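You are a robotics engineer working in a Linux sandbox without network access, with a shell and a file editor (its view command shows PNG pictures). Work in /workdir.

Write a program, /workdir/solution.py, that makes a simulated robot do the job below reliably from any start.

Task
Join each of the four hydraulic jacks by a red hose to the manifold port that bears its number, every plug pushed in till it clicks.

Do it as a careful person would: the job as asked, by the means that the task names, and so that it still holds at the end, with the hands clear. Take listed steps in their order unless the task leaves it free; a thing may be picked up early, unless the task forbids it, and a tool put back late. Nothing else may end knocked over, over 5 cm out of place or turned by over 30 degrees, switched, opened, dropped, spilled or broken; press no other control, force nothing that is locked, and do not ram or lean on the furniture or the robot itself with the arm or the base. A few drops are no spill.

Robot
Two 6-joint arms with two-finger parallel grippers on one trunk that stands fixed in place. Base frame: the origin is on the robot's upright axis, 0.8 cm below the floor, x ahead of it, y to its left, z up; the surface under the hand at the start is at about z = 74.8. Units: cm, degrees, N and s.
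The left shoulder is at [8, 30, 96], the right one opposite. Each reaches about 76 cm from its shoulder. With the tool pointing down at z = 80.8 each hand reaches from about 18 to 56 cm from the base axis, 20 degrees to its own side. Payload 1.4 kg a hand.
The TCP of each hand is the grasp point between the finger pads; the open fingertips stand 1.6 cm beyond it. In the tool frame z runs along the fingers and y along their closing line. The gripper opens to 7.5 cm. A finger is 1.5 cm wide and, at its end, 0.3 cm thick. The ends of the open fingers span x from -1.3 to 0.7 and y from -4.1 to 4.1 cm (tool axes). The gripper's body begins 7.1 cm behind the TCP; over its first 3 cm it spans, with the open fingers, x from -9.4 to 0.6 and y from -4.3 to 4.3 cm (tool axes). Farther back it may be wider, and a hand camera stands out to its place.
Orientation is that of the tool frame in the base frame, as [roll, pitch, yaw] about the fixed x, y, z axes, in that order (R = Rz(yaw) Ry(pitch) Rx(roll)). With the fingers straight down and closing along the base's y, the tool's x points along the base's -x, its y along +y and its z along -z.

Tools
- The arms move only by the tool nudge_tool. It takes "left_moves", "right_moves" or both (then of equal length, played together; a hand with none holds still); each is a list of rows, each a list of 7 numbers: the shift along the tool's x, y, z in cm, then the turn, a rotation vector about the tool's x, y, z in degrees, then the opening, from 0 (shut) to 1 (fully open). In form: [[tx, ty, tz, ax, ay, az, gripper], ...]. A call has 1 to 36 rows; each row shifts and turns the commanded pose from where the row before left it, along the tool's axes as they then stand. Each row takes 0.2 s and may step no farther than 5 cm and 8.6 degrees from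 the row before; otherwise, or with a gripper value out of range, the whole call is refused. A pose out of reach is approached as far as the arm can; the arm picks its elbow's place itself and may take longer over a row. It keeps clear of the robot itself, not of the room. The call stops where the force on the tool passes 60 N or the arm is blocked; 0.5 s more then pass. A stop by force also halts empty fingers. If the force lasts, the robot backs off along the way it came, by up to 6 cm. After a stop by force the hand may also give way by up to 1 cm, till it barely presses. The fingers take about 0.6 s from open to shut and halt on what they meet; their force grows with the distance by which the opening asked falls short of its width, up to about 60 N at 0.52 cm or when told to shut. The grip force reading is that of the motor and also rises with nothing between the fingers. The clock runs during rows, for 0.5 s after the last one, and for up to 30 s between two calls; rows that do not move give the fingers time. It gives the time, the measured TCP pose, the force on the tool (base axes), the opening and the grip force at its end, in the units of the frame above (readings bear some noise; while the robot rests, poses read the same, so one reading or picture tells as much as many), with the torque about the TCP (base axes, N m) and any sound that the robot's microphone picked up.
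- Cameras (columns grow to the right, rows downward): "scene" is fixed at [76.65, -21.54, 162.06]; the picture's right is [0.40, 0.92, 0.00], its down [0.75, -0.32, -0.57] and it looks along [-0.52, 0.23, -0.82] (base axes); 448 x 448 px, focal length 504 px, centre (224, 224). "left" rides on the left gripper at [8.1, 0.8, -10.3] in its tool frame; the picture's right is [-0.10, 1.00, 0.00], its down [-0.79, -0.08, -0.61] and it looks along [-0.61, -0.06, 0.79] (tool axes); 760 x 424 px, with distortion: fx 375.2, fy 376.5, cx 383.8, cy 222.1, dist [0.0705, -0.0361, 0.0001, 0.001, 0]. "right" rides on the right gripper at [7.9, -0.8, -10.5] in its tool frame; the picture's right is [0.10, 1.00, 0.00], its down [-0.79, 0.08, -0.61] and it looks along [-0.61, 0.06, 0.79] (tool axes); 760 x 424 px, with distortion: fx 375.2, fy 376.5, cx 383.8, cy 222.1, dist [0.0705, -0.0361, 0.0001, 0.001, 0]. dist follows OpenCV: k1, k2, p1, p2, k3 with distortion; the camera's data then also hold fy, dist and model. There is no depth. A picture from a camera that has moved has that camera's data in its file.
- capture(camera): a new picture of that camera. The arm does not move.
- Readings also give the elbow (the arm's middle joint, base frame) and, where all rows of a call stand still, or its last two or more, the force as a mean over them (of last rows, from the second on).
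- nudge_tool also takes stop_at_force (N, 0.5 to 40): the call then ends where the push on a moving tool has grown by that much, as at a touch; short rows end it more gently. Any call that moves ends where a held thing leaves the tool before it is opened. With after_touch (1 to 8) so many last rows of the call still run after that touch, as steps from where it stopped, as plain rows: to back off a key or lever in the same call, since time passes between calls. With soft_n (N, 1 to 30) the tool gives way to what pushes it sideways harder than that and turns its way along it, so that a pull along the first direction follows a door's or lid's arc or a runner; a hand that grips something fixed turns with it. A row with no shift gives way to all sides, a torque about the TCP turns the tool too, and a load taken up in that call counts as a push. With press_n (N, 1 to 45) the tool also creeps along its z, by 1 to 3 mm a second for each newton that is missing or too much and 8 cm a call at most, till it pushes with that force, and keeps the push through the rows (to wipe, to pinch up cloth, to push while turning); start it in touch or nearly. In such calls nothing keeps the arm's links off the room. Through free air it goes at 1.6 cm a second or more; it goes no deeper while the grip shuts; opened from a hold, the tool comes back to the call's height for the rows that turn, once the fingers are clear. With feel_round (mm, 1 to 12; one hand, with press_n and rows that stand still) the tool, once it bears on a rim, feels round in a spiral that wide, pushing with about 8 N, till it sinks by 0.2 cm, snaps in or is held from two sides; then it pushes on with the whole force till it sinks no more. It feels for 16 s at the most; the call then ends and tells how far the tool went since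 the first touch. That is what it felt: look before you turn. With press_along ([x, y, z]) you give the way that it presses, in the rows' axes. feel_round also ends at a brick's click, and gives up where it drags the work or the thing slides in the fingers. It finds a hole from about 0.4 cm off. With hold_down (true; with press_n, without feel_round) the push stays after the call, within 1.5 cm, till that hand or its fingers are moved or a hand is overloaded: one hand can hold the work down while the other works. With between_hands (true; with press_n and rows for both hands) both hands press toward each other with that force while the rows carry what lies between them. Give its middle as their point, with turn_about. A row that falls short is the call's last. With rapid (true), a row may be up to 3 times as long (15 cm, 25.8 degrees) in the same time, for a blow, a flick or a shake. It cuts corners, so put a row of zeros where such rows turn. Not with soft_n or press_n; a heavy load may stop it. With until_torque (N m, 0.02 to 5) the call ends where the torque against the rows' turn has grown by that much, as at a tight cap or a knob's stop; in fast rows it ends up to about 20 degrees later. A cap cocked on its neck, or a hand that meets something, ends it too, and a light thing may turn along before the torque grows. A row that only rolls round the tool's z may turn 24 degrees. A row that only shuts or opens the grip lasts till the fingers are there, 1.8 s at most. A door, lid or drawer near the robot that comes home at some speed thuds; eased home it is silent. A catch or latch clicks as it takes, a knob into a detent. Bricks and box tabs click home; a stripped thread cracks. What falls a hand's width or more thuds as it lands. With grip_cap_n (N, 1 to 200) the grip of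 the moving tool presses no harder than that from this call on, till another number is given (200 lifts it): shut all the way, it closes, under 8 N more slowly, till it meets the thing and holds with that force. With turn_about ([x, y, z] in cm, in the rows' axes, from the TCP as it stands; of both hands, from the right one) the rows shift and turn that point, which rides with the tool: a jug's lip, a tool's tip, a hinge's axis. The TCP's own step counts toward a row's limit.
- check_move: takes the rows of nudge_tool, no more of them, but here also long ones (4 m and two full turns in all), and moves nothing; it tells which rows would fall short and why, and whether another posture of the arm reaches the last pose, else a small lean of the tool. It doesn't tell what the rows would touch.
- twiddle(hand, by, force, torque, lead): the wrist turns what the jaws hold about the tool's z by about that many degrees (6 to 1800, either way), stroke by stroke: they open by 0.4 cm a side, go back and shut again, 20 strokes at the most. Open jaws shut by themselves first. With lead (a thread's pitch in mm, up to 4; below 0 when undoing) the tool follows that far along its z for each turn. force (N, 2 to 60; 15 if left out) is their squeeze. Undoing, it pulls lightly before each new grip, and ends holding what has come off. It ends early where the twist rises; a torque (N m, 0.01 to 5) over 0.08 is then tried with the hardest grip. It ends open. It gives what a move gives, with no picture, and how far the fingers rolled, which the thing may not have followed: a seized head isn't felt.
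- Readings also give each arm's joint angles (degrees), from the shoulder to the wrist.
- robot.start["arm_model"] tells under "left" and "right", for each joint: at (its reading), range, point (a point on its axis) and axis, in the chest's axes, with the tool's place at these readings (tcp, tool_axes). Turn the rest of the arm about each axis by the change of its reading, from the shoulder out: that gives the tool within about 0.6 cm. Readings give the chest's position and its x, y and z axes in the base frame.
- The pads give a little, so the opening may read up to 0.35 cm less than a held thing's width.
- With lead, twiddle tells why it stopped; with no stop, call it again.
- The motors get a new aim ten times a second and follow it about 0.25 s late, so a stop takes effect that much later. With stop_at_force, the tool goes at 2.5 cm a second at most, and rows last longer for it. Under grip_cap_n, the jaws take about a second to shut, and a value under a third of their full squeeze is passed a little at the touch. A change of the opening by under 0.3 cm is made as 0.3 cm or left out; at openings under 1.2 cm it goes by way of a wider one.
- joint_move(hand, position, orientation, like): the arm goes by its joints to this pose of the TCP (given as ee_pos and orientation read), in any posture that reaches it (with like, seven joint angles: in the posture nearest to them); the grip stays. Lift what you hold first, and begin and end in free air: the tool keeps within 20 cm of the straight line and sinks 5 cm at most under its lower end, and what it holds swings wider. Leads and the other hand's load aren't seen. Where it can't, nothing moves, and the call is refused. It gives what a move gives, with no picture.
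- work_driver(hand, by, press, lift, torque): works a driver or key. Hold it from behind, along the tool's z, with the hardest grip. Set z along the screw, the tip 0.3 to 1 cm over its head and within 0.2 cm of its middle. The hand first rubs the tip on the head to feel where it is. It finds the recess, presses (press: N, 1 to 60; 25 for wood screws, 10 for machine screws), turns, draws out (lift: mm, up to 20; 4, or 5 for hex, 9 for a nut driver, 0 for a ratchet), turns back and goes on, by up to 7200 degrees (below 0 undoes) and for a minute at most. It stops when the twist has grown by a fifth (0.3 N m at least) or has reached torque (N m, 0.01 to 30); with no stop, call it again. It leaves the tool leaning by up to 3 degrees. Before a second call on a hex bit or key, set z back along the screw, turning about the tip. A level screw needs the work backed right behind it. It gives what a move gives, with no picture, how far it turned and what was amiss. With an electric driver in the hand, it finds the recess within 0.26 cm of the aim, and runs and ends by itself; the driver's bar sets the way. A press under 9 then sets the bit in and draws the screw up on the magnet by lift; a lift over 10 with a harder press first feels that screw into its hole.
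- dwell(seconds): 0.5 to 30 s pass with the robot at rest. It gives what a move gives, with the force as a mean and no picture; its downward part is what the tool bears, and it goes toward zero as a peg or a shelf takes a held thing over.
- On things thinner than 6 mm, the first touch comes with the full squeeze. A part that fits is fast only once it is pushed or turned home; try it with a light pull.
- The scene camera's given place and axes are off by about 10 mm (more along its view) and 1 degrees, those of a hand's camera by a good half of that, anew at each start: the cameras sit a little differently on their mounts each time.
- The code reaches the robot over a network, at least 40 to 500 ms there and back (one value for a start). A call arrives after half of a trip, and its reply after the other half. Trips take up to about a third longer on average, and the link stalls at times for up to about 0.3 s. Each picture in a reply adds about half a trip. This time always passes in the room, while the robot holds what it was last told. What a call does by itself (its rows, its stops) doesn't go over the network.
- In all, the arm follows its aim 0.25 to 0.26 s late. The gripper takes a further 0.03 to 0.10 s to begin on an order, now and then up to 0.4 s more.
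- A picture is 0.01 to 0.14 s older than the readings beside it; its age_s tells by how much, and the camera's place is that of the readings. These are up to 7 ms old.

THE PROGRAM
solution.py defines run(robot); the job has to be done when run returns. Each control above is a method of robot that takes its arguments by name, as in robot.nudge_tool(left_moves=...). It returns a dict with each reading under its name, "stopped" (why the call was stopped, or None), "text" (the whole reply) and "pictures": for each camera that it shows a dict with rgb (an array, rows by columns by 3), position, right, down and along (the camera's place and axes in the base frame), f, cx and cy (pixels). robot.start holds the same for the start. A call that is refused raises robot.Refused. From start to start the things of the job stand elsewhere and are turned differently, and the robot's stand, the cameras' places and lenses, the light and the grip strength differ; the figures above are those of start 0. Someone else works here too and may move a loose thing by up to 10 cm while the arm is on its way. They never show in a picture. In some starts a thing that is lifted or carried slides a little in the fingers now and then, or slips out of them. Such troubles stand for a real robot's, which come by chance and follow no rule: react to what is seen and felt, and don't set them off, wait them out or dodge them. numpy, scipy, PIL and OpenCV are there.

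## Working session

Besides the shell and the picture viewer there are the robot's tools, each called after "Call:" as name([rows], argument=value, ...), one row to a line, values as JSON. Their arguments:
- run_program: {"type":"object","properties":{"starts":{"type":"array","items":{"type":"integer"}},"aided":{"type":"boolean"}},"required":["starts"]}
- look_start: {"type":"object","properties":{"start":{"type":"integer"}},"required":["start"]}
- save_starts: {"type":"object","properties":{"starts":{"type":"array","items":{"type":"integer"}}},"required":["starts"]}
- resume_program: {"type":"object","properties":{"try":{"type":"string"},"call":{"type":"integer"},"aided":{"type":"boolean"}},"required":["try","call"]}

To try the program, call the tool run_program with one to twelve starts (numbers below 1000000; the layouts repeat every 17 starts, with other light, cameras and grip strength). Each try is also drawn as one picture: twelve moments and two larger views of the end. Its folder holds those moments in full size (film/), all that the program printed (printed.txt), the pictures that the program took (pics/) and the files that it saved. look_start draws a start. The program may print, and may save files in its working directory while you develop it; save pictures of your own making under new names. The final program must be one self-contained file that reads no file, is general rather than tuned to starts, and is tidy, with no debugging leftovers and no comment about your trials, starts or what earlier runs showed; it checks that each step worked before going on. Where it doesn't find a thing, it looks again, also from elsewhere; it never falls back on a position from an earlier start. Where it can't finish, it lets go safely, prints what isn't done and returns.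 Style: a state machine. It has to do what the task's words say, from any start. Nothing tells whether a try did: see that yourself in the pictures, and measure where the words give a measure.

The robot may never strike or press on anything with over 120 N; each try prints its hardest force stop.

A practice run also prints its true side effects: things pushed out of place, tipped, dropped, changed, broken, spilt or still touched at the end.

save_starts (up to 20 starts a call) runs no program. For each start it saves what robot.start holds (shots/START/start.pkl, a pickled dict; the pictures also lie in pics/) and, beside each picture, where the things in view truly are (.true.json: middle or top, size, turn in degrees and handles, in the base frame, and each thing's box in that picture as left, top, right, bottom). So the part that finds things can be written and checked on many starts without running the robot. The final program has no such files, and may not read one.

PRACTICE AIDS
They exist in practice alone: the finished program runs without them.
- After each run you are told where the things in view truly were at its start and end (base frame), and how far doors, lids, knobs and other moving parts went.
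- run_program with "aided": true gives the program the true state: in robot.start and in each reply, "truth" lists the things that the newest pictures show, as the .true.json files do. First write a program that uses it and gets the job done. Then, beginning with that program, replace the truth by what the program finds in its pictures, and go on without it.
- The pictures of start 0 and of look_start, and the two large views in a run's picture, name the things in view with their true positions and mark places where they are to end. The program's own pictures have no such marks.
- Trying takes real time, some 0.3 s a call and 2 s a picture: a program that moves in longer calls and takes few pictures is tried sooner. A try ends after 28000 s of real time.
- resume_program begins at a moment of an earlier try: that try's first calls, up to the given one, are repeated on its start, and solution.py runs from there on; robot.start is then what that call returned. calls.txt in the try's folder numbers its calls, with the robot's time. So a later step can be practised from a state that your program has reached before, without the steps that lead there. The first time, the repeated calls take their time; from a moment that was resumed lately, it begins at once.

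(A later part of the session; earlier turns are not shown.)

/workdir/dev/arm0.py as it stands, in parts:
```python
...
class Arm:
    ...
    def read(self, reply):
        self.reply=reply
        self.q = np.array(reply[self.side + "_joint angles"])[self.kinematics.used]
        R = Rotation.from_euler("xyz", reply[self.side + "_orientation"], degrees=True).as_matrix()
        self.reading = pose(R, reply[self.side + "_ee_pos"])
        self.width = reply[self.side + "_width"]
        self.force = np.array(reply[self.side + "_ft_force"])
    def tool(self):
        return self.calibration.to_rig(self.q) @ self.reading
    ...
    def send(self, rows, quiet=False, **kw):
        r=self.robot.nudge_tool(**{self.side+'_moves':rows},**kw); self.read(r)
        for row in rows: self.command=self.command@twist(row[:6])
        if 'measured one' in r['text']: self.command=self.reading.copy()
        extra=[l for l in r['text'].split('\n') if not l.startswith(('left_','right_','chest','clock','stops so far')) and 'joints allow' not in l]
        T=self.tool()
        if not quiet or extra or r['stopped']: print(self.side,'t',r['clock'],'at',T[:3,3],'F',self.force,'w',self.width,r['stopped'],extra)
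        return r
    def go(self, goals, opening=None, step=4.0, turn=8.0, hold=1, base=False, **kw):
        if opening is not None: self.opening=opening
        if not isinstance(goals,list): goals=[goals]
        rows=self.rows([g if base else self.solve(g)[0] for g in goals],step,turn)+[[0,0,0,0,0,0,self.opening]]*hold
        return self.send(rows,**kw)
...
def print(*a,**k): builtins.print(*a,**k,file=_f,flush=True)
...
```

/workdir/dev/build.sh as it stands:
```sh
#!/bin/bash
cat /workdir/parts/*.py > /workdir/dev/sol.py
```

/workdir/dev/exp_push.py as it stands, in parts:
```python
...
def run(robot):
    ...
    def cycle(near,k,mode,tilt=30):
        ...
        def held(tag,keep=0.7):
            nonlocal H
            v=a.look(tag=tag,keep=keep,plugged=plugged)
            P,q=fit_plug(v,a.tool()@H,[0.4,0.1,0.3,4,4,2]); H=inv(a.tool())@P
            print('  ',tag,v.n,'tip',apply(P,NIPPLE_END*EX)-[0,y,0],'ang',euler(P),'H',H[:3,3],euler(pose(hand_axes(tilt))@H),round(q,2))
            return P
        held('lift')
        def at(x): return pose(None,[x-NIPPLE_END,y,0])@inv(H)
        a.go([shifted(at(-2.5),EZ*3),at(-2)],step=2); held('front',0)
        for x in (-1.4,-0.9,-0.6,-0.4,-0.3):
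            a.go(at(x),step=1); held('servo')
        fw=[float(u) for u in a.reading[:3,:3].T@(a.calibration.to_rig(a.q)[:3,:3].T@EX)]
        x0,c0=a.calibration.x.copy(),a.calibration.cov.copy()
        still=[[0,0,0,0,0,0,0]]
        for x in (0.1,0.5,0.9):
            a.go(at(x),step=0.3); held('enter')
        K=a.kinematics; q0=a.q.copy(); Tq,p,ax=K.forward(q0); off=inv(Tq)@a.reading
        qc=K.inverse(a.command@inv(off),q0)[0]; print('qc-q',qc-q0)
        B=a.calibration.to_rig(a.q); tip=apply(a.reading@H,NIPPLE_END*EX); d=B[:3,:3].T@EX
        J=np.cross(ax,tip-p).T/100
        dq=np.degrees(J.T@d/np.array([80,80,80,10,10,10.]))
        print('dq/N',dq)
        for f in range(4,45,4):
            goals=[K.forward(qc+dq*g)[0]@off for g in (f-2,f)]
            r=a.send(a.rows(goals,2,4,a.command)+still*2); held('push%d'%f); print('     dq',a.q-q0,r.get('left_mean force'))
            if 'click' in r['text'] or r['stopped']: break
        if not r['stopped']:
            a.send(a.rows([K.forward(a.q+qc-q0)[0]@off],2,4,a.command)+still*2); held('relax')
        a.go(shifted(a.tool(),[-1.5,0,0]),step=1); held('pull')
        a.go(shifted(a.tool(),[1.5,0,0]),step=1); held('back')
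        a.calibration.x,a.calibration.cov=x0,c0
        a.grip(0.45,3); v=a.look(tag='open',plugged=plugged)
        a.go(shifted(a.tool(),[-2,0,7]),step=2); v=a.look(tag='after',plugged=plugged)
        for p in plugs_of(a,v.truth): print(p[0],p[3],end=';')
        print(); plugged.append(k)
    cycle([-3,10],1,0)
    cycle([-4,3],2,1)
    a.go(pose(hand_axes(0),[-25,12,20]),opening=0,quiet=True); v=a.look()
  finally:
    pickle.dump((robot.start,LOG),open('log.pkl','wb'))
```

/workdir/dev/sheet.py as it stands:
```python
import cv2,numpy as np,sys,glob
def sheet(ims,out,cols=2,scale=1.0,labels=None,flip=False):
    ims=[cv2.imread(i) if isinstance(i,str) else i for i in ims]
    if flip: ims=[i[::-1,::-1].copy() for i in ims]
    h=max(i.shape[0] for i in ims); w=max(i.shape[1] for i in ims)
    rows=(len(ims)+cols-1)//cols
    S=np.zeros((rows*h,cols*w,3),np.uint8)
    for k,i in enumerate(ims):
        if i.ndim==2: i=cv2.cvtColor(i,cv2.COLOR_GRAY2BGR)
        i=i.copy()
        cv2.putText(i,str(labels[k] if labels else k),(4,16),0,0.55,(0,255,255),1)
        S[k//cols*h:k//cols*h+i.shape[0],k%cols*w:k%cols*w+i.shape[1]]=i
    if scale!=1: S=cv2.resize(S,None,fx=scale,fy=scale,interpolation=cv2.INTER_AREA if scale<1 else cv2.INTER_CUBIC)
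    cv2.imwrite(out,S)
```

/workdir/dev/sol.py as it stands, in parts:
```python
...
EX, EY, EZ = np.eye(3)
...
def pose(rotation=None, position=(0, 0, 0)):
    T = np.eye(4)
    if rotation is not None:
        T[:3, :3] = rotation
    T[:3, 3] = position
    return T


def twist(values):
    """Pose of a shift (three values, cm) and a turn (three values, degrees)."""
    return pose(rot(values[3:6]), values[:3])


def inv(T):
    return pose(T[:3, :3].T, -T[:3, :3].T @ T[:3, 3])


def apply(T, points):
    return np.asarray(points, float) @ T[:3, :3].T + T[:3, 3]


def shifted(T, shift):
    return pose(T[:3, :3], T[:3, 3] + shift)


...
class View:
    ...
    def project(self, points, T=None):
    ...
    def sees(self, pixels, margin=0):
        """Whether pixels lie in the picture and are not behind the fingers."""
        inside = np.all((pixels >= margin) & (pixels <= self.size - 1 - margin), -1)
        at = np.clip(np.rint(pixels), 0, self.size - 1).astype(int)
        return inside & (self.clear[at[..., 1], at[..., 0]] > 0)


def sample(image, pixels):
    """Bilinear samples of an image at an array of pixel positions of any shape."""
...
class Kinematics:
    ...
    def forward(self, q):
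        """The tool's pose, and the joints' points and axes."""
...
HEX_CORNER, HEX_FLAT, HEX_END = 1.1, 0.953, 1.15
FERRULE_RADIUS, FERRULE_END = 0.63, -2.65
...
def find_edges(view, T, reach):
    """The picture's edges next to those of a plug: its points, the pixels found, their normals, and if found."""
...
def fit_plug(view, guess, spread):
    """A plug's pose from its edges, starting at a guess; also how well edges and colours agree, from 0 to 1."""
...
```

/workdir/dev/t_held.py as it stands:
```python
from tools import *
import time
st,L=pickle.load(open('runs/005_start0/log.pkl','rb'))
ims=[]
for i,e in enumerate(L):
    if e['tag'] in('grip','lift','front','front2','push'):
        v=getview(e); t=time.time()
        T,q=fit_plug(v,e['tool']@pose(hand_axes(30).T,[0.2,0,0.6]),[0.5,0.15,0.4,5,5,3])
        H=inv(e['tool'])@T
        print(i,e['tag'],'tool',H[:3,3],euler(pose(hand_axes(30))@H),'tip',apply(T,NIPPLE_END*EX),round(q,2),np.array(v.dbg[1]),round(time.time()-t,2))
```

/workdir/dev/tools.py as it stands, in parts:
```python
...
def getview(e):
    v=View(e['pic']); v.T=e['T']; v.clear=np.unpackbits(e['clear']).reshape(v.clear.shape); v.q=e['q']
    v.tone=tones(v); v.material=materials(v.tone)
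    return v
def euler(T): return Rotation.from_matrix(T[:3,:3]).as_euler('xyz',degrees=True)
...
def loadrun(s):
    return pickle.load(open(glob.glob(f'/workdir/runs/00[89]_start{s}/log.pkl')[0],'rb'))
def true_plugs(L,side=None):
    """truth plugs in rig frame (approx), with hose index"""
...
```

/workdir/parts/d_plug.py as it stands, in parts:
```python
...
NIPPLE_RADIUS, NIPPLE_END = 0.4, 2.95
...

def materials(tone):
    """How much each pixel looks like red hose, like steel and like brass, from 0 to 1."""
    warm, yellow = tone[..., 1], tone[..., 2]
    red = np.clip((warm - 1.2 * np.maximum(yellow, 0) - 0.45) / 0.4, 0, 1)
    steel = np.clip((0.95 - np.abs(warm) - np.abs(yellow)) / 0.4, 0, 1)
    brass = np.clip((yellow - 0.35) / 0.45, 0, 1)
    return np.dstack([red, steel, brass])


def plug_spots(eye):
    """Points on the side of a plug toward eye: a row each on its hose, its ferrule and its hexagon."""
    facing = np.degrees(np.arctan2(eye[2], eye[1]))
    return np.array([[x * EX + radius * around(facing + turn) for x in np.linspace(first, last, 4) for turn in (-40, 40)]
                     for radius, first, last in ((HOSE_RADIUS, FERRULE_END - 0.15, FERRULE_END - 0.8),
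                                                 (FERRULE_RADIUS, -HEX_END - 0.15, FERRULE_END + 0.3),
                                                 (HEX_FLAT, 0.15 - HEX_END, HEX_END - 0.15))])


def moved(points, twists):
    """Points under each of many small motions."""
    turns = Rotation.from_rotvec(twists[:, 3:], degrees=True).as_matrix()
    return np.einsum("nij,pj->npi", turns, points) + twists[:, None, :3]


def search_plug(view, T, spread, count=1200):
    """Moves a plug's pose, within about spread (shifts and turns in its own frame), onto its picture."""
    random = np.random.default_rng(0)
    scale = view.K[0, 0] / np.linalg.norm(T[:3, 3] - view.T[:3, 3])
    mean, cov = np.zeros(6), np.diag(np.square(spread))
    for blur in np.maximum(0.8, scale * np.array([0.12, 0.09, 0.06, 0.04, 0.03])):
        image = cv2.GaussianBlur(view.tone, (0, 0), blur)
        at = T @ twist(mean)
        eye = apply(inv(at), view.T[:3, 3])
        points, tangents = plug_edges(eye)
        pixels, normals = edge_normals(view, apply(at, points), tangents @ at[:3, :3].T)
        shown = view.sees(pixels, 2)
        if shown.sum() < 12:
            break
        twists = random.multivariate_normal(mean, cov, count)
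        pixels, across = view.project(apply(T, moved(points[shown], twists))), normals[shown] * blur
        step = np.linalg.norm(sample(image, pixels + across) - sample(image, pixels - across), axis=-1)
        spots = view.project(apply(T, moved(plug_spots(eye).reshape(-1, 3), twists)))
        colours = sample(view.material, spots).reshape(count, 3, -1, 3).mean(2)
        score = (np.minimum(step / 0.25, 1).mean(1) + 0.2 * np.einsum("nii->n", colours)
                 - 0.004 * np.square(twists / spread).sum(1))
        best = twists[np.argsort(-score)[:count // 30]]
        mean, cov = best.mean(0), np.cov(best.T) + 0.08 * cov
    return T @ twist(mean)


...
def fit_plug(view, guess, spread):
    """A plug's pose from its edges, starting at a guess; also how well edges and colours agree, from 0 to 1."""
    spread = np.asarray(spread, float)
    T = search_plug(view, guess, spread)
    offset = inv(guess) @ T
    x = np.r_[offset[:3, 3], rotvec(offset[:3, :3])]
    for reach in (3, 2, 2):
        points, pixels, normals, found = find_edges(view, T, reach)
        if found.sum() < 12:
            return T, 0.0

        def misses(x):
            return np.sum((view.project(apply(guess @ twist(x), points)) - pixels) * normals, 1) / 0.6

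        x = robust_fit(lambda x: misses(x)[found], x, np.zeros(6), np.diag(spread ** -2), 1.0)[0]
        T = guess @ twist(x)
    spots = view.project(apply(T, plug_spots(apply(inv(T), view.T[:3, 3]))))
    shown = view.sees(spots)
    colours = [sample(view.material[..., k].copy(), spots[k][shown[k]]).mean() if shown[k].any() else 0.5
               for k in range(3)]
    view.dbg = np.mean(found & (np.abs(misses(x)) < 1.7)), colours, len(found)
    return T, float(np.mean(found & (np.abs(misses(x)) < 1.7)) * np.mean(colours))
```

View /workdir/v/a.png

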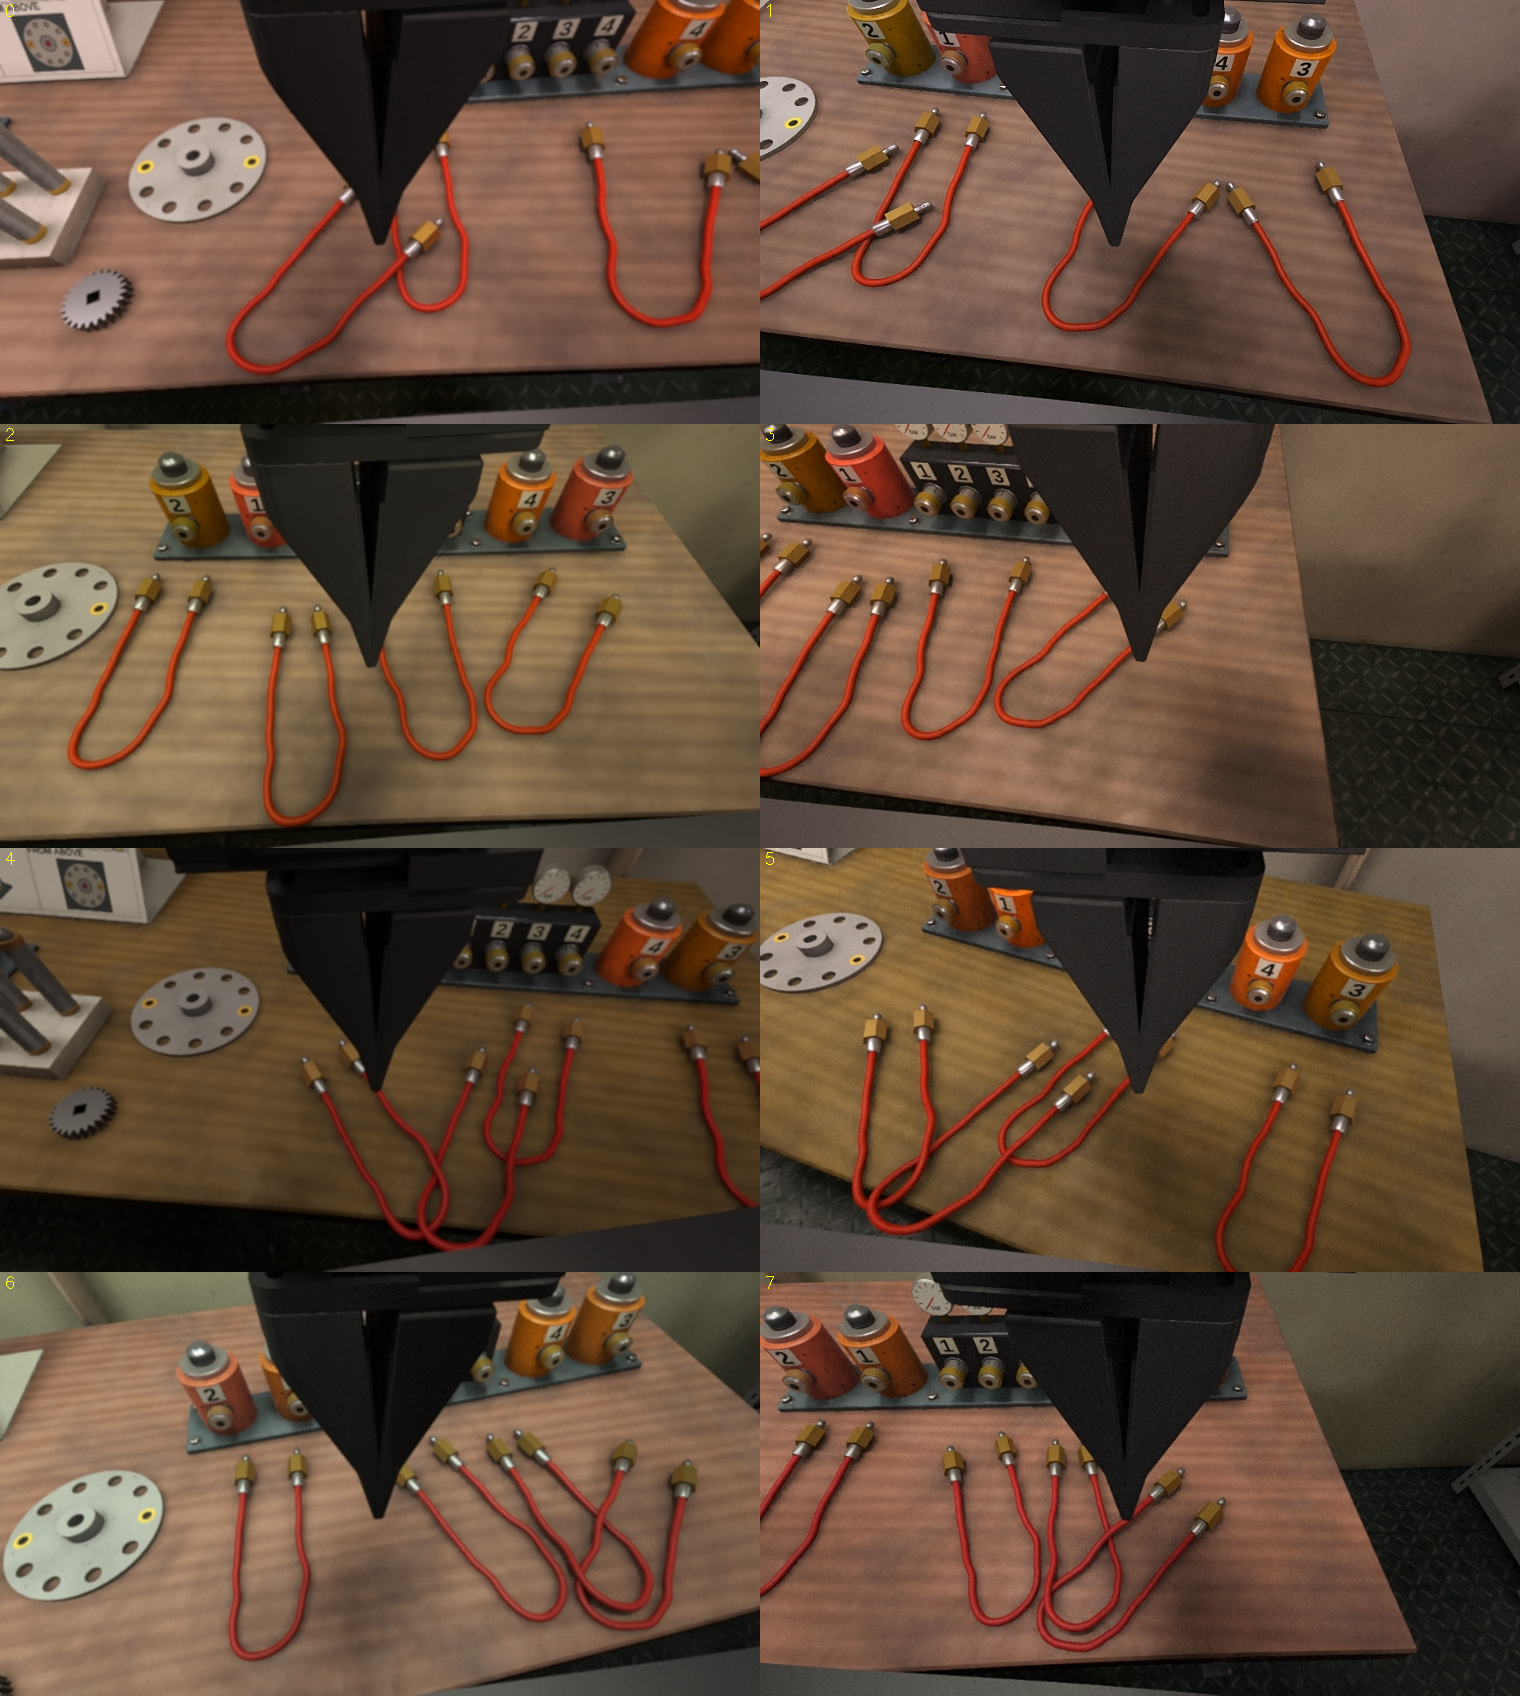

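```bash
cd /workdir; python3 - <<'EOF'
s=open('parts/d_plug.py').read()
i=s.index('def materials(tone):'); j=s.index('def plug_spots(eye):')
s=s[:i]+s[j:]
s=s.replace('''def moved(points, twists):''','''def plug_colours(tone):
    """From the tones at a plug's spots: how much redder its hose and yellower its hexagon is than its ferrule."""
    hose, ferrule, hexagon = np.moveaxis(tone.mean(-2), -2, 0)
    return (hose - ferrule)[..., 1] / 0.8, (hexagon - ferrule)[..., 2] / 0.45


def moved(points, twists):''')
s=s.replace('''        colours = sample(view.material, spots).reshape(count, 3, -1, 3).mean(2)
        score = (np.minimum(step / 0.25, 1).mean(1) + 0.2 * np.einsum("nii->n", colours)
                 - 0.004 * np.square(twists / spread).sum(1))
''','''        red, brass = plug_colours(sample(view.tone, spots).reshape(count, 3, -1, 3))
        score = np.minimum(step / 0.25, 1).mean(1) + 0.15 * red + 0.1 * brass - 0.004 * np.square(twists / spread).sum(1)
''')
i=s.index('    spots = view.project(apply(T, plug_spots(apply(inv(T)')
s=s[:i]+'''    spots = view.project(apply(T, plug_spots(apply(inv(T), view.T[:3, 3]))))
    colours = np.clip(plug_colours(sample(view.tone, spots)), 0, 1)
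    view.dbg = np.mean(found & (np.abs(misses(x)) < 1.7)), colours, len(found)
    return T, float(np.mean(found & (np.abs(misses(x)) < 1.7)) * colours.min())
'''
open('parts/d_plug.py','w').write(s)
for f in ('dev/tools.py','dev/arm0.py'):
    s=open(f).read().replace("; v.material=materials(v.tone)",""); open(f,'w').write(s)
s=open('dev/exp_push.py').read()
s=s.replace("def at(x): return pose(None,[x-NIPPLE_END,y,0])","def at(x): return pose(None,[x-NIPPLE_END,y,0.2])")
i=s.index("        for x in (0.1,0.5,0.9):"); j=s.index("        K=a.kinematics")
s=s[:i]+'''        for attempt in range(4):
            for x in (0.3,0.8):
                a.go(at(x),step=0.3); P=held('enter')
                if apply(P,NIPPLE_END*EX)[0]<0.15 and x>0.5: break
            else: break
            for x in (-0.8,-0.5,-0.3): a.go(at(x),step=1); held('servo')
'''+s[j:]
i=s.index("        for f in range(4,45,4):"); j=s.index("        a.go(shifted(a.tool(),[-1.5,0,0])")
s=s[:i]+'''        for f in (8,14,19,24,29,34,39):
            up=[K.forward(qc+dq*g)[0]@off for g in np.arange(f,0,-4.5)[::-1]]
            rows=a.rows(up,4.9,8.5,a.command)+still*1+a.rows(up[-2::-1]+[K.forward(qc)[0]@off],4.9,8.5,up[-1])
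            r=a.send(rows); P=held('push%d rows %d'%(f,len(rows))); print('     dq',a.q-q0)
            if f==8:
                q0=a.q.copy(); qc=q0.copy()
'''+s[j:]
s=s.replace("cycle([-3,10],1,0)","cycle([-6,16],1,0)").replace("    cycle([-4,3],2,1)\n","    cycle([-8,4],2,1)\n")
open('solution.py','w').write(s)
EOF
dev/build.sh; python3 dev/t_held.py | sed -n '1,6p;15,18p'
```

```text
9 grip tool [0.52 0.05 0.65] [-0.25  1.   -2.43] tip [-0.09  8.   -3.79] 0.8 [1.   0.81] 0.07
10 lift tool [0.54 0.06 0.57] [ 0.45 -0.39 -1.77] tip [-0.47  8.45  3.16] 0.92 [1. 1.] 0.07
11 front tool [0.45 0.08 0.55] [ 1.36 -4.18 -0.52] tip [-1.28 16.52  0.85] 0.86 [1. 1.] 0.07
12 front2 tool [0.52 0.02 0.57] [-0.33 -0.85 -1.58] tip [-1.27 16.31 -0.46] 0.85 [1. 1.] 0.07
13 front2 tool [0.45 0.   0.58] [-1.23 -1.43 -1.98] tip [-0.77 15.73 -0.07] 0.82 [1. 1.] 0.07
14 push tool [ 0.54 -0.03  0.59] [-0.06 -0.94 -1.32] tip [-0.59 15.68 -0.11] 0.89 [1. 1.] 0.07
28 grip tool [0.81 0.03 0.46] [-0.91  0.83 -1.55] tip [-4.29  2.73 -3.69] 0.96 [1. 1.] 0.07
29 lift tool [0.77 0.06 0.47] [-0.66  0.22 -1.4 ] tip [-4.47  3.23  3.17] 0.94 [1. 1.] 0.07
30 front tool [0.85 0.02 0.44] [-0.98  0.06 -1.33] tip [-1.7   6.78  0.23] 0.88 [1. 1.] 0.07
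31 front2 tool [0.84 0.02 0.48] [-0.59 -0.09 -1.16] tip [-1.27  7.11 -0.69] 0.9 [1. 1.] 0.07
```

Call:
run_program(starts=[0,12], aided=true)

```text
start 0: the program ran to its end; ended at 109 s after 109 calls; force stops 0; side effects: none; picture: runs/010_start0/film.png
truly, at the start (base frame, cm): red hydraulic hose middle [30.1, 24.3, 75.4]; hose plug middle [42.0, 24.1, 75.8], turned -74.0 degrees; hose plug middle [40.6, 29.7, 75.8], turned -80.0 degrees; red hydraulic hose middle [34.3, 7.8, 75.4]; hose plug middle [45.2, 3.1, 75.8], turned -99.0 degrees; hose plug middle [46.2, 10.1, 75.8], turned -93.0 degrees; red hydraulic hose middle [28.7, -2.9, 75.5]; hose plug middle [39.4, -0.5, 76.0], turned 112.0 degrees; hose plug middle [39.9, -3.7, 75.8], turned 78.0 degrees; red hydraulic hose middle [29.6, -12.9, 75.9]; hose plug middle [40.6, -13.9, 76.0], turned -105.0 degrees; hose plug middle [38.7, -21.2, 75.8], turned -132.0 degrees; top plate middle [40.5, 41.0, 75.9], turned -88.0 degrees; gear wheel middle [24.8, 46.0, 75.5], turned -68.0 degrees; candle holder middle [33.5, 56.3, 76.0], turned -88.0 degrees
truly, at the end (base frame, cm): red hydraulic hose middle [34.5, 19.0, 76.6]; hose plug middle [47.5, 17.2, 79.6], turned -88.0 degrees; hose plug middle [41.8, 29.6, 75.8], turned -53.0 degrees; red hydraulic hose middle [35.9, 9.5, 76.8]; hose plug middle [47.8, 8.1, 79.6], turned -88.0 degrees; hose plug middle [46.7, 11.1, 75.8], turned -99.0 degrees; red hydraulic hose middle [28.7, -2.9, 75.5]; hose plug middle [39.4, -0.5, 76.0], turned 112.0 degrees; hose plug middle [39.9, -3.7, 75.8], turned 78.0 degrees; red hydraulic hose middle [29.6, -12.9, 75.9]; hose plug middle [40.6, -13.9, 76.0], turned -105.0 degrees; hose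 plug middle [38.7, -21.2, 75.8], turned -132.0 degrees; top plate middle [40.5, 41.0, 75.9], turned -88.0 degrees; gear wheel middle [24.8, 46.0, 75.5], turned -68.0 degrees

start 12: the program ran to its end; ended at 114 s after 109 calls; force stops 0; side effects: none; picture: runs/010_start12/film.png
truly, at the start (base frame, cm): red hydraulic hose middle [27.6, 24.4, 73.6]; hose plug middle [39.5, 24.6, 74.1], turned -74.0 degrees; hose plug middle [37.8, 30.4, 74.1], turned -74.0 degrees; red hydraulic hose middle [25.9, 15.7, 73.6]; hose plug middle [36.7, 10.9, 74.1], turned -99.0 degrees; hose plug middle [37.7, 16.8, 74.1], turned -99.0 degrees; red hydraulic hose middle [34.9, -10.0, 73.6]; hose plug middle [39.5, 0.8, 74.1], turned -40.0 degrees; hose plug middle [44.7, -2.9, 74.1], turned -37.0 degrees; red hydraulic hose middle [29.1, -21.2, 73.6]; hose plug middle [41.3, -18.3, 74.1], turned -93.0 degrees; hose plug middle [39.0, -28.7, 74.1], turned -111.0 degrees
truly, at the end (base frame, cm): red hydraulic hose middle [27.6, 24.4, 73.6]; hose plug middle [39.4, 24.6, 74.1], turned -74.0 degrees; hose plug middle [37.8, 30.4, 74.1], turned -74.0 degrees; red hydraulic hose middle [35.2, 12.6, 74.9]; hose plug middle [47.6, 11.3, 77.9], turned -86.0 degrees; hose plug middle [44.4, 20.6, 74.1], turned -67.0 degrees; red hydraulic hose middle [34.9, -10.0, 73.6]; hose plug middle [39.5, 0.8, 74.1], turned -40.0 degrees; hose plug middle [44.7, -2.9, 74.1], turned -37.0 degrees; red hydraulic hose middle [29.1, -21.2, 73.6]; hose plug middle [41.3, -18.3, 74.1], turned -93.0 degrees; hose plug middle [39.0, -28.7, 74.1], turned -111.0 degrees; top plate middle [39.0, 43.8, 74.2], turned -86.0 degrees; gear wheel middle [23.2, 48.2, 73.8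], turned -66.0 degrees
```

```bash
cd /workdir; for d in runs/010_*; do echo $d; grep "enter\|push\|pull\|back\|stopped" $d/log.txt | sed 's/\[.stopped.*//' | cut -c1-170; done
```

```text
runs/010_start0
   enter 5 tip [ 0.18 -0.03  0.25] ang [-0.43  0.25 -0.22] H [ 0.34 -0.    0.81] [-0.62 -1.6  -0.36] 0.94
   enter 5 tip [ 0.32 -0.03  0.2 ] ang [-0.23  0.92 -0.74] H [0.35 0.   0.76] [-0.98 -1.53 -0.78] 0.83
   push8 rows 5 5 tip [0.47 0.02 0.18] ang [ 0.27  0.62 -0.06] H [0.35 0.   0.76] [-0.55 -1.55 -0.23] 0.87
   push14 rows 9 5 tip [0.62 0.07 0.36] ang [ 0.96 -1.68  0.88] H [0.32 0.05 0.68] [ 0.2  -3.42  0.51] 0.83
   push19 rows 11 5 tip [1.01 0.11 0.3 ] ang [ 1.58 -1.88  1.37] H [0.37 0.08 0.67] [ 0.96 -2.79  0.88] 0.9
   push24 rows 13 5 tip [0.99 0.12 0.3 ] ang [ 1.57 -1.54  1.48] H [0.39 0.09 0.65] [ 1.12 -2.46  1.05] 0.96
left t 47.5 at [-1.49 16.08  0.96] F [ 0.9  1.2 -4.2] w 2.09 stopped in row 9 (left hand): the arm was blocked (hand on something outside); the commanded pose is now the 
   push29 rows 15 4 tip [1.48 0.05 0.18] ang [ 0.37 -1.39  0.77] H [0.35 0.02 0.76] [ 0.26 -1.38  0.04] 0.89
left t 50.1 at [-1.52 15.92  1.02] F [-4.   1.1 -2.9] w 2.09 stopped in row 9 (left hand): the arm was blocked (hand on something outside); the commanded pose is now the 
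   push34 rows 17 5 tip [1.45 0.04 0.19] ang [-0.84 -0.63  0.53] H [0.39 0.01 0.73] [-0.17 -1.28 -0.15] 0.89
left t 52.6 at [-1.54 15.97  1.  ] F [-3.8  0.2 -3.7] w 2.09 stopped in row 9 (left hand): the arm was blocked (hand on something outside); the commanded pose is now the 
   push39 rows 19 5 tip [1.49 0.05 0.17] ang [-0.44 -0.15  0.54] H [0.33 0.02 0.78] [ 0.21 -0.85  0.01] 0.91
   pull 5 tip [1.49 0.04 0.18] ang [-1.22 -2.35  0.8 ] H [0.33 0.05 0.79] [-0.33 -0.23 -0.  ] 0.91
   back 5 tip [1.47 0.05 0.18] ang [-0.62 -0.94  0.5 ] H [0.35 0.03 0.76] [-0.27 -0.45 -0.02] 0.89
   enter 4 tip [ 0.25 -0.    0.15] ang [-0.49  0.95  0.01] H [0.31 0.03 0.7 ] [-0.86 -0.11 -0.43] 0.85
   enter 4 tip [ 0.35 -0.01  0.15] ang [-0.05  1.28 -0.12] H [ 0.33 -0.    0.69] [-0.84 -0.13 -0.39] 0.87
   push8 rows 5 4 tip [ 0.69 -0.01  0.21] ang [-0.21  0.02 -0.2 ] H [0.37 0.02 0.68] [-0.91 -0.64 -0.63] 0.89
   push14 rows 9 4 tip [1.05 0.03 0.26] ang [ 1.16 -1.83  0.24] H [ 0.38 -0.    0.65] [-0.2  -1.36  0.07] 0.89
   push19 rows 11 3 tip [1.29 0.04 0.14] ang [ 1.19 -0.67  0.6 ] H [0.31 0.04 0.7 ] [-0.11 -0.05  0.14] 0.91
   push24 rows 13 3 tip [ 1.42 -0.    0.18] ang [ 0.55 -1.38 -0.13] H [0.35 0.05 0.68] [-0.73 -0.47 -0.51] 0.94
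left t 94.8 at [-1.57  6.93  0.9 ] F [ 0.2  0.1 -3.7] w 2.09 stopped in row 9 (left hand): the arm was blocked (hand on something outside); the commanded pose is now the 
   push29 rows 15 3 tip [1.45 0.03 0.15] ang [-0.34 -0.67  0.39] H [ 0.34 -0.    0.73] [-0.6  -0.32 -0.08] 0.87
left t 97.5 at [-1.51  6.93  0.98] F [-3.7  1.1 -2.9] w 2.09 stopped in row 9 (left hand): the arm was blocked (hand on something outside); the commanded pose is now the 
   push34 rows 17 4 tip [1.43 0.02 0.15] ang [-1.97 -0.03  0.14] H [ 0.39 -0.05  0.73] [-0.75 -0.14 -0.4 ] 0.87
left t 100.1 at [-1.54  6.97  0.99] F [-3.3  0.8 -2.1] w 2.09 stopped in row 9 (left hand): the arm was blocked (hand on something outside); the commanded pose is now the
   push39 rows 19 4 tip [1.43 0.02 0.15] ang [-1.79  0.41  0.07] H [ 0.42 -0.1   0.72] [-0.73  0.19 -0.28] 0.87
   pull 3 tip [1.42 0.03 0.17] ang [-1.24 -2.19  0.93] H [0.36 0.04 0.7 ] [-0.41  0.66  0.09] 0.87
   back 3 tip [1.42 0.05 0.16] ang [-0.28 -0.8   0.37] H [0.34 0.05 0.68] [-0.36  0.45  0.02] 0.89
runs/010_start12
   enter 7 tip [ 0.05 -0.07  0.27] ang [-0.02  0.26 -0.8 ] H [0.38 0.03 0.59] [-0.8  -1.1  -1.14] 0.89
   enter 6 tip [ 0.18 -0.08  0.24] ang [-0.55  0.97 -0.74] H [0.38 0.   0.54] [-1.28 -1.34 -1.51] 0.89
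   push8 rows 5 6 tip [ 0.32 -0.04  0.24] ang [ 0.2   1.22 -0.26] H [0.39 0.02 0.58] [-0.68 -1.24 -1.1 ] 0.94
   push14 rows 9 6 tip [0.7  0.04 0.24] ang [0.61 2.53 1.01] H [0.39 0.06 0.62] [-0.11  1.08  0.04] 0.87
   push19 rows 11 6 tip [0.86 0.03 0.21] ang [0.   2.05 0.76] H [0.37 0.03 0.66] [-0.51  0.68 -0.12] 0.89
   push24 rows 13 6 tip [0.84 0.05 0.21] ang [0.48 1.55 1.25] H [0.4  0.08 0.66] [-0.02  0.36  0.21] 0.93
left t 49.7 at [-2.33 16.18  1.16] F [-0.6 -0.4 -3.5] w 2.06 stopped in row 9 (left hand): the arm was blocked; the commanded pose is now the measured one 
   push29 rows 15 6 tip [0.41 0.02 0.22] ang [-0.97  3.47  0.32] H [0.46 0.03 0.59] [-1.11  1.16 -0.44] 0.89
left t 52.2 at [-2.19 15.97  1.9 ] F [-4.3  0.5  0. ] w 1.78 stopped in row 9 (left hand): the arm was blocked (hand on something outside); the commanded pose is now the 
   push34 rows 17 6 tip [ 0.36 -0.1   0.17] ang [ 3.73  3.7  -1.13] H [ 0.99 -0.    1.22] [ 3.42  1.95 -1.41] 0.76
left t 54.7 at [-2.66 16.1   2.03] F [-3.1 -0.2 -0.9] w 1.78 stopped in row 8 (left hand): the arm was blocked (hand on something outside); the commanded pose is now the 
   push39 rows 19 6 tip [0.35 0.   0.29] ang [ 5.56  4.55 -0.16] H [ 0.65 -0.1   1.36] [ 4.8   1.78 -0.36] 0.75
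   pull 6 tip [ 0.18  0.01 -0.22] ang [ 1.86  1.86 -0.38] H [ 1.24 -0.03  1.38] [ 1.1   2.96 -1.36] 0.64
   back 6 tip [ 0.49 -0.08  0.05] ang [ 4.06  2.37 -1.04] H [ 1.23 -0.03  1.26] [ 3.12  1.88 -1.38] 0.72
   enter 4 tip [ 0.11 -0.07  0.17] ang [0.1  0.05 0.11] H [ 0.39 -0.01  0.65] [-0.52 -0.2  -0.45] 0.91
   enter 4 tip [0.28 0.01 0.16] ang [ 0.82  0.14 -0.51] H [ 0.4  -0.01  0.65] [-0.41 -0.36 -0.24] 0.89
   push8 rows 5 4 tip [ 0.28 -0.03  0.22] ang [ 0.54 -0.13 -1.08] H [0.45 0.02 0.59] [-0.83 -0.67 -1.01] 0.91
   push14 rows 9 4 tip [0.95 0.02 0.2 ] ang [ 1.3  -1.82 -0.75] H [0.45 0.05 0.58] [-0.62 -0.26 -0.09] 0.96
   push19 rows 11 4 tip [1.38 0.02 0.14] ang [ 1.67 -1.63 -0.43] H [0.43 0.06 0.64] [-0.3   0.51 -0.07] 0.98
   push24 rows 13 4 tip [1.38 0.01 0.14] ang [ 1.32 -1.54 -0.4 ] H [0.43 0.05 0.66] [-0.65  0.74 -0.17] 0.96
left t 98.8 at [-1.59  6.91  0.98] F [-0.4 -1.1 -4.3] w 2.06 stopped in row 9 (left hand): the arm was blocked (hand on something outside); the commanded pose is now the 
   push29 rows 15 4 tip [1.32 0.04 0.13] ang [ 0.41  1.25 -0.18] H [0.48 0.02 0.62] [-0.47  2.82 -0.27] 0.96
left t 101.6 at [-1.52  6.9   1.05] F [-5.1  0.7 -2.4] w 2.06 stopped in row 10 (left hand): the arm was blocked (hand on something outside); the commanded pose is now th
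   push34 rows 17 4 tip [1.38 0.02 0.1 ] ang [-1.36  1.83  0.23] H [ 0.49 -0.03  0.69] [-0.9   3.9  -0.36] 0.96
left t 104.3 at [-1.52  6.92  1.08] F [-3.8  0.8 -2. ] w 2.06 stopped in row 9 (left hand): the arm was blocked (hand on something outside); the commanded pose is now the
   push39 rows 19 4 tip [1.4  0.02 0.1 ] ang [-2.3   1.67  0.19] H [ 0.51 -0.04  0.74] [-1.93  3.24 -0.15] 0.91
   pull 4 tip [1.35 0.04 0.15] ang [-2.26 -1.28  0.59] H [0.5  0.03 0.73] [-1.9   3.57 -0.12] 0.96
   back 4 tip [1.4  0.03 0.12] ang [-1.    0.14  0.05] H [0.48 0.04 0.72] [-1.61  3.31  0.06] 0.94
```

```bash
cd /workdir; python3 -c "
import sys; sys.path.insert(0,'dev')
from tools import *
st,L=pickle.load(open('runs/010_start12/log.pkl','rb'))
idx=[i for i,e in enumerate(L) if e['tag'].startswith(('push','enter'))]
for i in idx[:9]: print(L[i]['tag'],L[i]['q'],L[i]['x'][6:12],L[i]['r']['left_ft_force'],L[i]['r']['left_torque'],L[i]['r']['left_grip_force'])
sel=[idx[k] for k in (1,5,6,7)]
sheet([np.asarray(L[i]['pic']['rgb'])[...,::-1] for i in sel],'v/a.png',2,1,[L[i]['tag'] for i in sel],True)
"; sed -n 5,24p runs/010_start12/log.txt | cut -c1-160
```

```text
enter [ 16.7  29.1 117.3   6.  100.9  16.1] [ 0.01  0.05  0.71 -0.03 -0.09  2.66] [0.1, 0.5, -1.0] [0.0, -0.03, 0.01] 56.3
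enter [ 16.5  29.9 115.7   7.7 100.9  16.6] [ 0.01  0.07  0.7  -0.05 -0.08  2.66] [-5.0, 0.6, 3.4] [-0.01, -0.14, 0.0] 56.3
push8 rows 5 [ 16.4  30.1 115.1   8.3 100.8  16.5] [ 0.01  0.07  0.7  -0.05 -0.08  2.66] [-1.1, -0.4, 1.8] [0.03, -0.1, 0.0] 56.0
push14 rows 9 [ 16.5  30.  115.3   7.2 100.9  16.5] [ 0.01  0.09  0.67 -0.05 -0.08  2.62] [2.2, -0.6, -1.7] [0.04, 0.0, -0.01] 56.3
push19 rows 11 [ 16.3  30.1 115.2   7.2 100.7  16.3] [ 0.01  0.12  0.64 -0.06 -0.07  2.64] [2.8, -0.3, -1.1] [0.03, 0.0, -0.07] 55.8
push24 rows 13 [ 16.5  30.1 115.4   6.8 100.7  16.4] [ 0.01  0.14  0.62 -0.07 -0.09  2.59] [2.0, -0.7, 0.8] [-0.06, -0.03, -0.07] 56.1
push29 rows 15 [ 16.1  29.8 115.2   8.2 100.2  16.4] [-0.    0.14  0.64 -0.07 -0.08  2.63] [-0.6, -0.4, -3.5] [0.07, 0.06, -0.02] 55.8
push34 rows 17 [ 16.1  28.7 115.    8.7 100.4  15.9] [-0.    0.12  0.66 -0.06 -0.09  2.64] [-4.3, 0.5, 0.0] [-0.02, -0.02, 0.02] 55.8
push39 rows 19 [ 16.   28.4 114.7  10.5 100.2  15.7] [-0.01  0.12  0.67 -0.06 -0.08  2.64] [-3.1, -0.2, -0.9] [0.02, 0.0, 0.07] 55.9
8 [-49.34  -0.69 -77.59   0.05  -0.03  -3.95   0.01   0.2    0.19   0.02  -0.1    2.22   0.03  -0.1   -0.72  -0.04   0.2    0.22]
plug [-10.57  13.4   -3.49] -12.980325111009833 90
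left t 16.9 at [-10.94  13.39   1.01] F [-0.2 -1.1  0.9] w 3.81 None []
table [-10.8   13.17  -3.75] [ -0.53  -0.51 -13.4 ] 0.9682539682539683
left t 18.5 at [-11.15  13.18  -2.49] F [-0.3  0.4  0.5] w 3.81 None []
left t 19.5 at [-11.19  13.35  -2.95] F [-1.   1.   3.4] w 3.78 None []
left t 21.1 at [-11.05  13.3   -2.9 ] F [-0.7 -0.7  0.5] w 2.06 None []
left t 22.9 at [-11.29  13.51   4.4 ] F [ 0.4  0.5 -1.2] w 2.06 None []
   lift 9 tip [-8.39 -3.08  3.63] ang [  0.01  -0.07 -13.64] H [0.35 0.02 0.67] [-0.38 -1.18 -0.45] 0.89
left t 25.5 at [-4.99 15.48  1.69] F [-0.1 -0.3  0.3] w 2.06 None []
   front 7 tip [-1.92 -0.6   0.95] ang [-0.41 -0.08 -0.61] H [0.27 0.03 0.72] [-0.37 -0.69 -0.44] 0.87
left t 27.0 at [-4.76 16.03  0.73] F [-0.6  0.7 -0.4] w 2.06 None []
   servo 8 tip [-1.84  0.02 -0.06] ang [-0.1   1.03  0.36] H [0.36 0.04 0.65] [-0.69 -0.41 -0.22] 0.91
left t 28.3 at [-3.92 16.05  0.93] F [-0.8  0.3 -0.8] w 2.06 None []
   servo 6 tip [-1.01  0.12  0.26] ang [ 0.32 -0.83  0.14] H [0.37 0.02 0.63] [-0.29 -1.32 -0.44] 0.91
left t 29.6 at [-3.24 15.89  1.02] F [-0.3  0.4 -0.1] w 2.06 None []
   servo 6 tip [-0.29 -0.08  0.24] ang [-0.3   0.11 -0.18] H [0.36 0.05 0.63] [-0.53 -0.53 -0.82] 0.87
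left t 30.9 at [-3.23 15.88  0.99] F [-0.7 -0.3 -0.8] w 2.06 None []
   servo 6 tip [-0.28 -0.08  0.27] ang [-0.33 -0.31 -0.15] H [0.36 0.05 0.64] [-0.57 -0.96 -0.79] 0.89
left t 32.3 at [-3.23 16.01  0.95] F [-1.3  0.7 -0.9] w 2.06 None []
```

View /workdir/v/a.png

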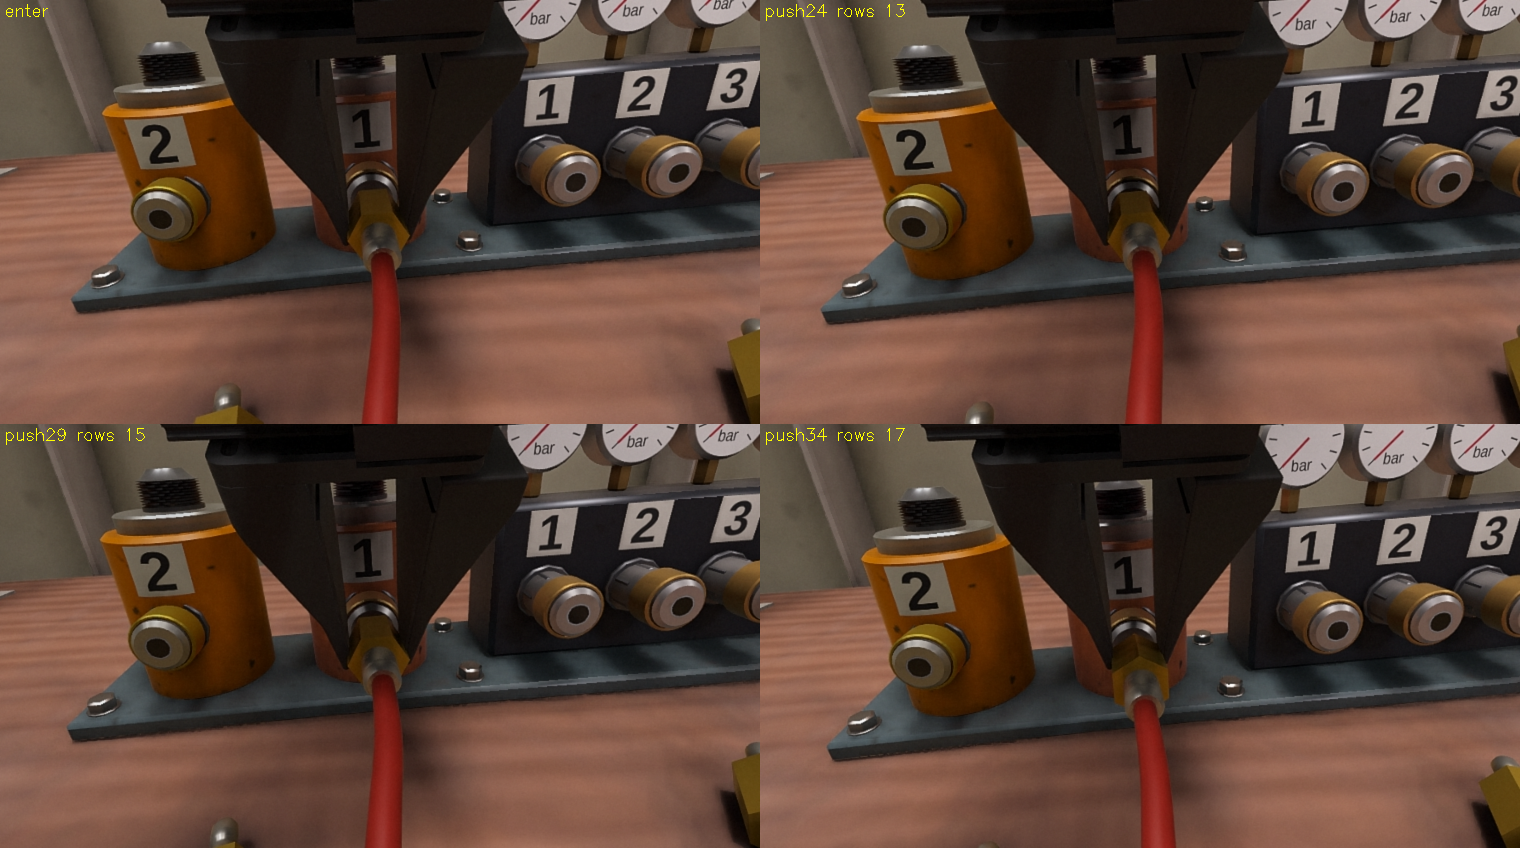

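```bash
cd /workdir; cat > dev/t_dims2.py <<'EOF'
from tools import *
import sol
from scipy.optimize import least_squares
items=[]
for run in ('007_start0','010_start0','010_start12'):
    st,L=pickle.load(open(f'runs/{run}/log.pkl','rb'))
    for e in L:
        if e['tag'] in ('pull','back','open','after') or e['tag'].startswith(('push29','push34')):
            y=16 if e['tool'][1,3]>11 else 6.9
            v=getview(e); T,q=fit_plug(v,pose(None,[-1.5,y,0.15]),[0.3,0.1,0.1,3,2,2])
            if q>0.8 and T[0,3]>-1.75 and e['n']>=4: items.append((v,T,y,e['tag']))
ns=len(items)
for s in range(17):
    st,L=loadrun(s)
    for e in L:
        if e['tag']=='above' and e['n']>=5:
            v=getview(e)
            for T,k,t in true_plugs(L,e['side']):
                if t['tilt']!=90 or not v.sees(v.project(apply(T,[[-3.2,0,0],[2,0,0]])),5).all() or np.linalg.norm(T[:3,3]-v.T[:3,3])>22: continue
                T,q=fit_plug(v,T,[0.6,0.6,0.15,2,2,3])
                if q>0.85: items.append((v,T,None,s))
print(ns,len(items)-ns,'table z',np.percentile([T[2,3] for v,T,y,_ in items[ns:]],[10,50,90]),'pitch',np.percentile([euler(T)[1] for v,T,y,_ in items[ns:]],[10,50,90]))
F=[find_edges(v,T,2) for v,T,_,_ in items]
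def scaled(p,D):
    r=np.hypot(p[:,1],p[:,2]); q=p.copy()
    hexa=r>0.9; fer=(r>0.55)&~hexa; hose=(r<0.55)&(p[:,0]<0)
    q[hexa,1:]*=D[0]; q[fer,1:]*=D[1]; q[hose,1:]*=D[2]
    q[:,0]=np.interp(p[:,0],[-4,FERRULE_END,-HEX_END,HEX_END,4],[-4+D[4]-FERRULE_END,D[4],-D[3],D[3],4])
    return q
def res(x):
    out=[]
    for j,((v,T,y,_),(p,px,n,f)) in enumerate(zip(items,F)):
        T2=T@twist(x[7+6*j:13+6*j]); out.append(np.sum((v.project(apply(T2,scaled(p,x)))-px)*n,1)[f]/0.6)
        if y: c=apply(T2,[2.2,0,0]); out.append([(c[0]-2.2-x[5])/0.04,(c[1]-y)/0.04,c[2]/0.04])
        else: out.append([(T2[2,3]-x[6])/0.08,euler(T2)[1]/1.0])
    return np.concatenate(out)
x0=np.r_[1,1,1,HEX_END,FERRULE_END,-1.4,-3.8,np.zeros(6*len(items))]
from scipy.sparse import lil_matrix
S=lil_matrix((len(res(x0)),len(x0))); i=0
for j,((v,T,y,_),(p,px,n,f)) in enumerate(zip(items,F)):
    m=f.sum()+(3 if y else 2); S[i:i+m,:7]=1; S[i:i+m,7+6*j:13+6*j]=1; i+=m
r=least_squares(res,x0,loss='soft_l1',jac_sparsity=S,x_scale=np.r_[[.01]*3,[.02]*4,np.tile([.05,.05,.05,1,1,1],len(items))],max_nfev=40)
np.set_printoptions(precision=3)
print(r.x[:7],np.median(abs(r.fun)))
for j,(v,T,y,tag) in enumerate(items[:ns]): T2=T@twist(r.x[7+6*j:13+6*j]); print(tag,T[:3,3],T2[:3,3],euler(T2))
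EOF
python3 dev/t_dims2.py
```

```text
17 52 table z [-3.76 -3.69 -3.57] pitch [-1.4  -1.01 -0.49]
[ 1.019  1.017  0.995  1.195 -2.763 -1.286 -3.968] 0.3047243074855484
pull [-1.551 15.984  0.048] [-1.289 15.963 -0.079] [-0.135 -1.696  0.999]
back [-1.563 16.019  0.121] [-1.308 16.001 -0.019] [ 0.768 -0.606  0.932]
open [-1.528 15.979  0.09 ] [-1.301 15.965 -0.035] [ 0.238 -0.4    0.633]
after [-1.509 15.979  0.182] [-1.269 15.963 -0.043] [ 0.825 -1.021  0.9  ]
push29 rows 15 [-1.479 16.005  0.109] [-1.269 15.989 -0.012] [ 0.252 -0.74   0.506]
push34 rows 17 [-1.511 16.015  0.161] [-1.286 15.991  0.025] [-1.014  0.065  0.393]
pull [-1.485 15.996  0.068] [-1.257 15.976 -0.052] [-1.308 -1.72   0.629]
back [-1.476 16.023  0.123] [-1.274 16.004  0.007] [-0.499 -0.223  0.406]
open [-1.463 16.004  0.101] [-1.255 15.986 -0.016] [-0.507 -0.649  0.631]
push34 rows 17 [-1.521  6.911  0.15 ] [-1.288  6.889  0.021] [-1.783  0.504  0.108]
open [-1.522  6.906  0.121] [-1.293  6.885 -0.008] [-0.91  -0.236  0.213]
push29 rows 15 [-1.614  6.951  0.189] [-1.316  6.932  0.059] [ 0.234  1.676 -0.346]
push34 rows 17 [-1.54   6.906  0.185] [-1.291  6.892  0.075] [-1.257  2.414  0.172]
pull [-1.617  6.909  0.092] [-1.301  6.893 -0.029] [-2.174 -0.828  0.565]
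back [-1.567  6.931  0.134] [-1.295  6.917  0.019] [-0.802  0.799 -0.044]
open [-1.561  6.93   0.143] [-1.296  6.917  0.024] [-1.624  0.506  0.18 ]
after [-1.435  6.91   0.167] [-1.264  6.904  0.004] [-0.923  1.819 -0.185]
```

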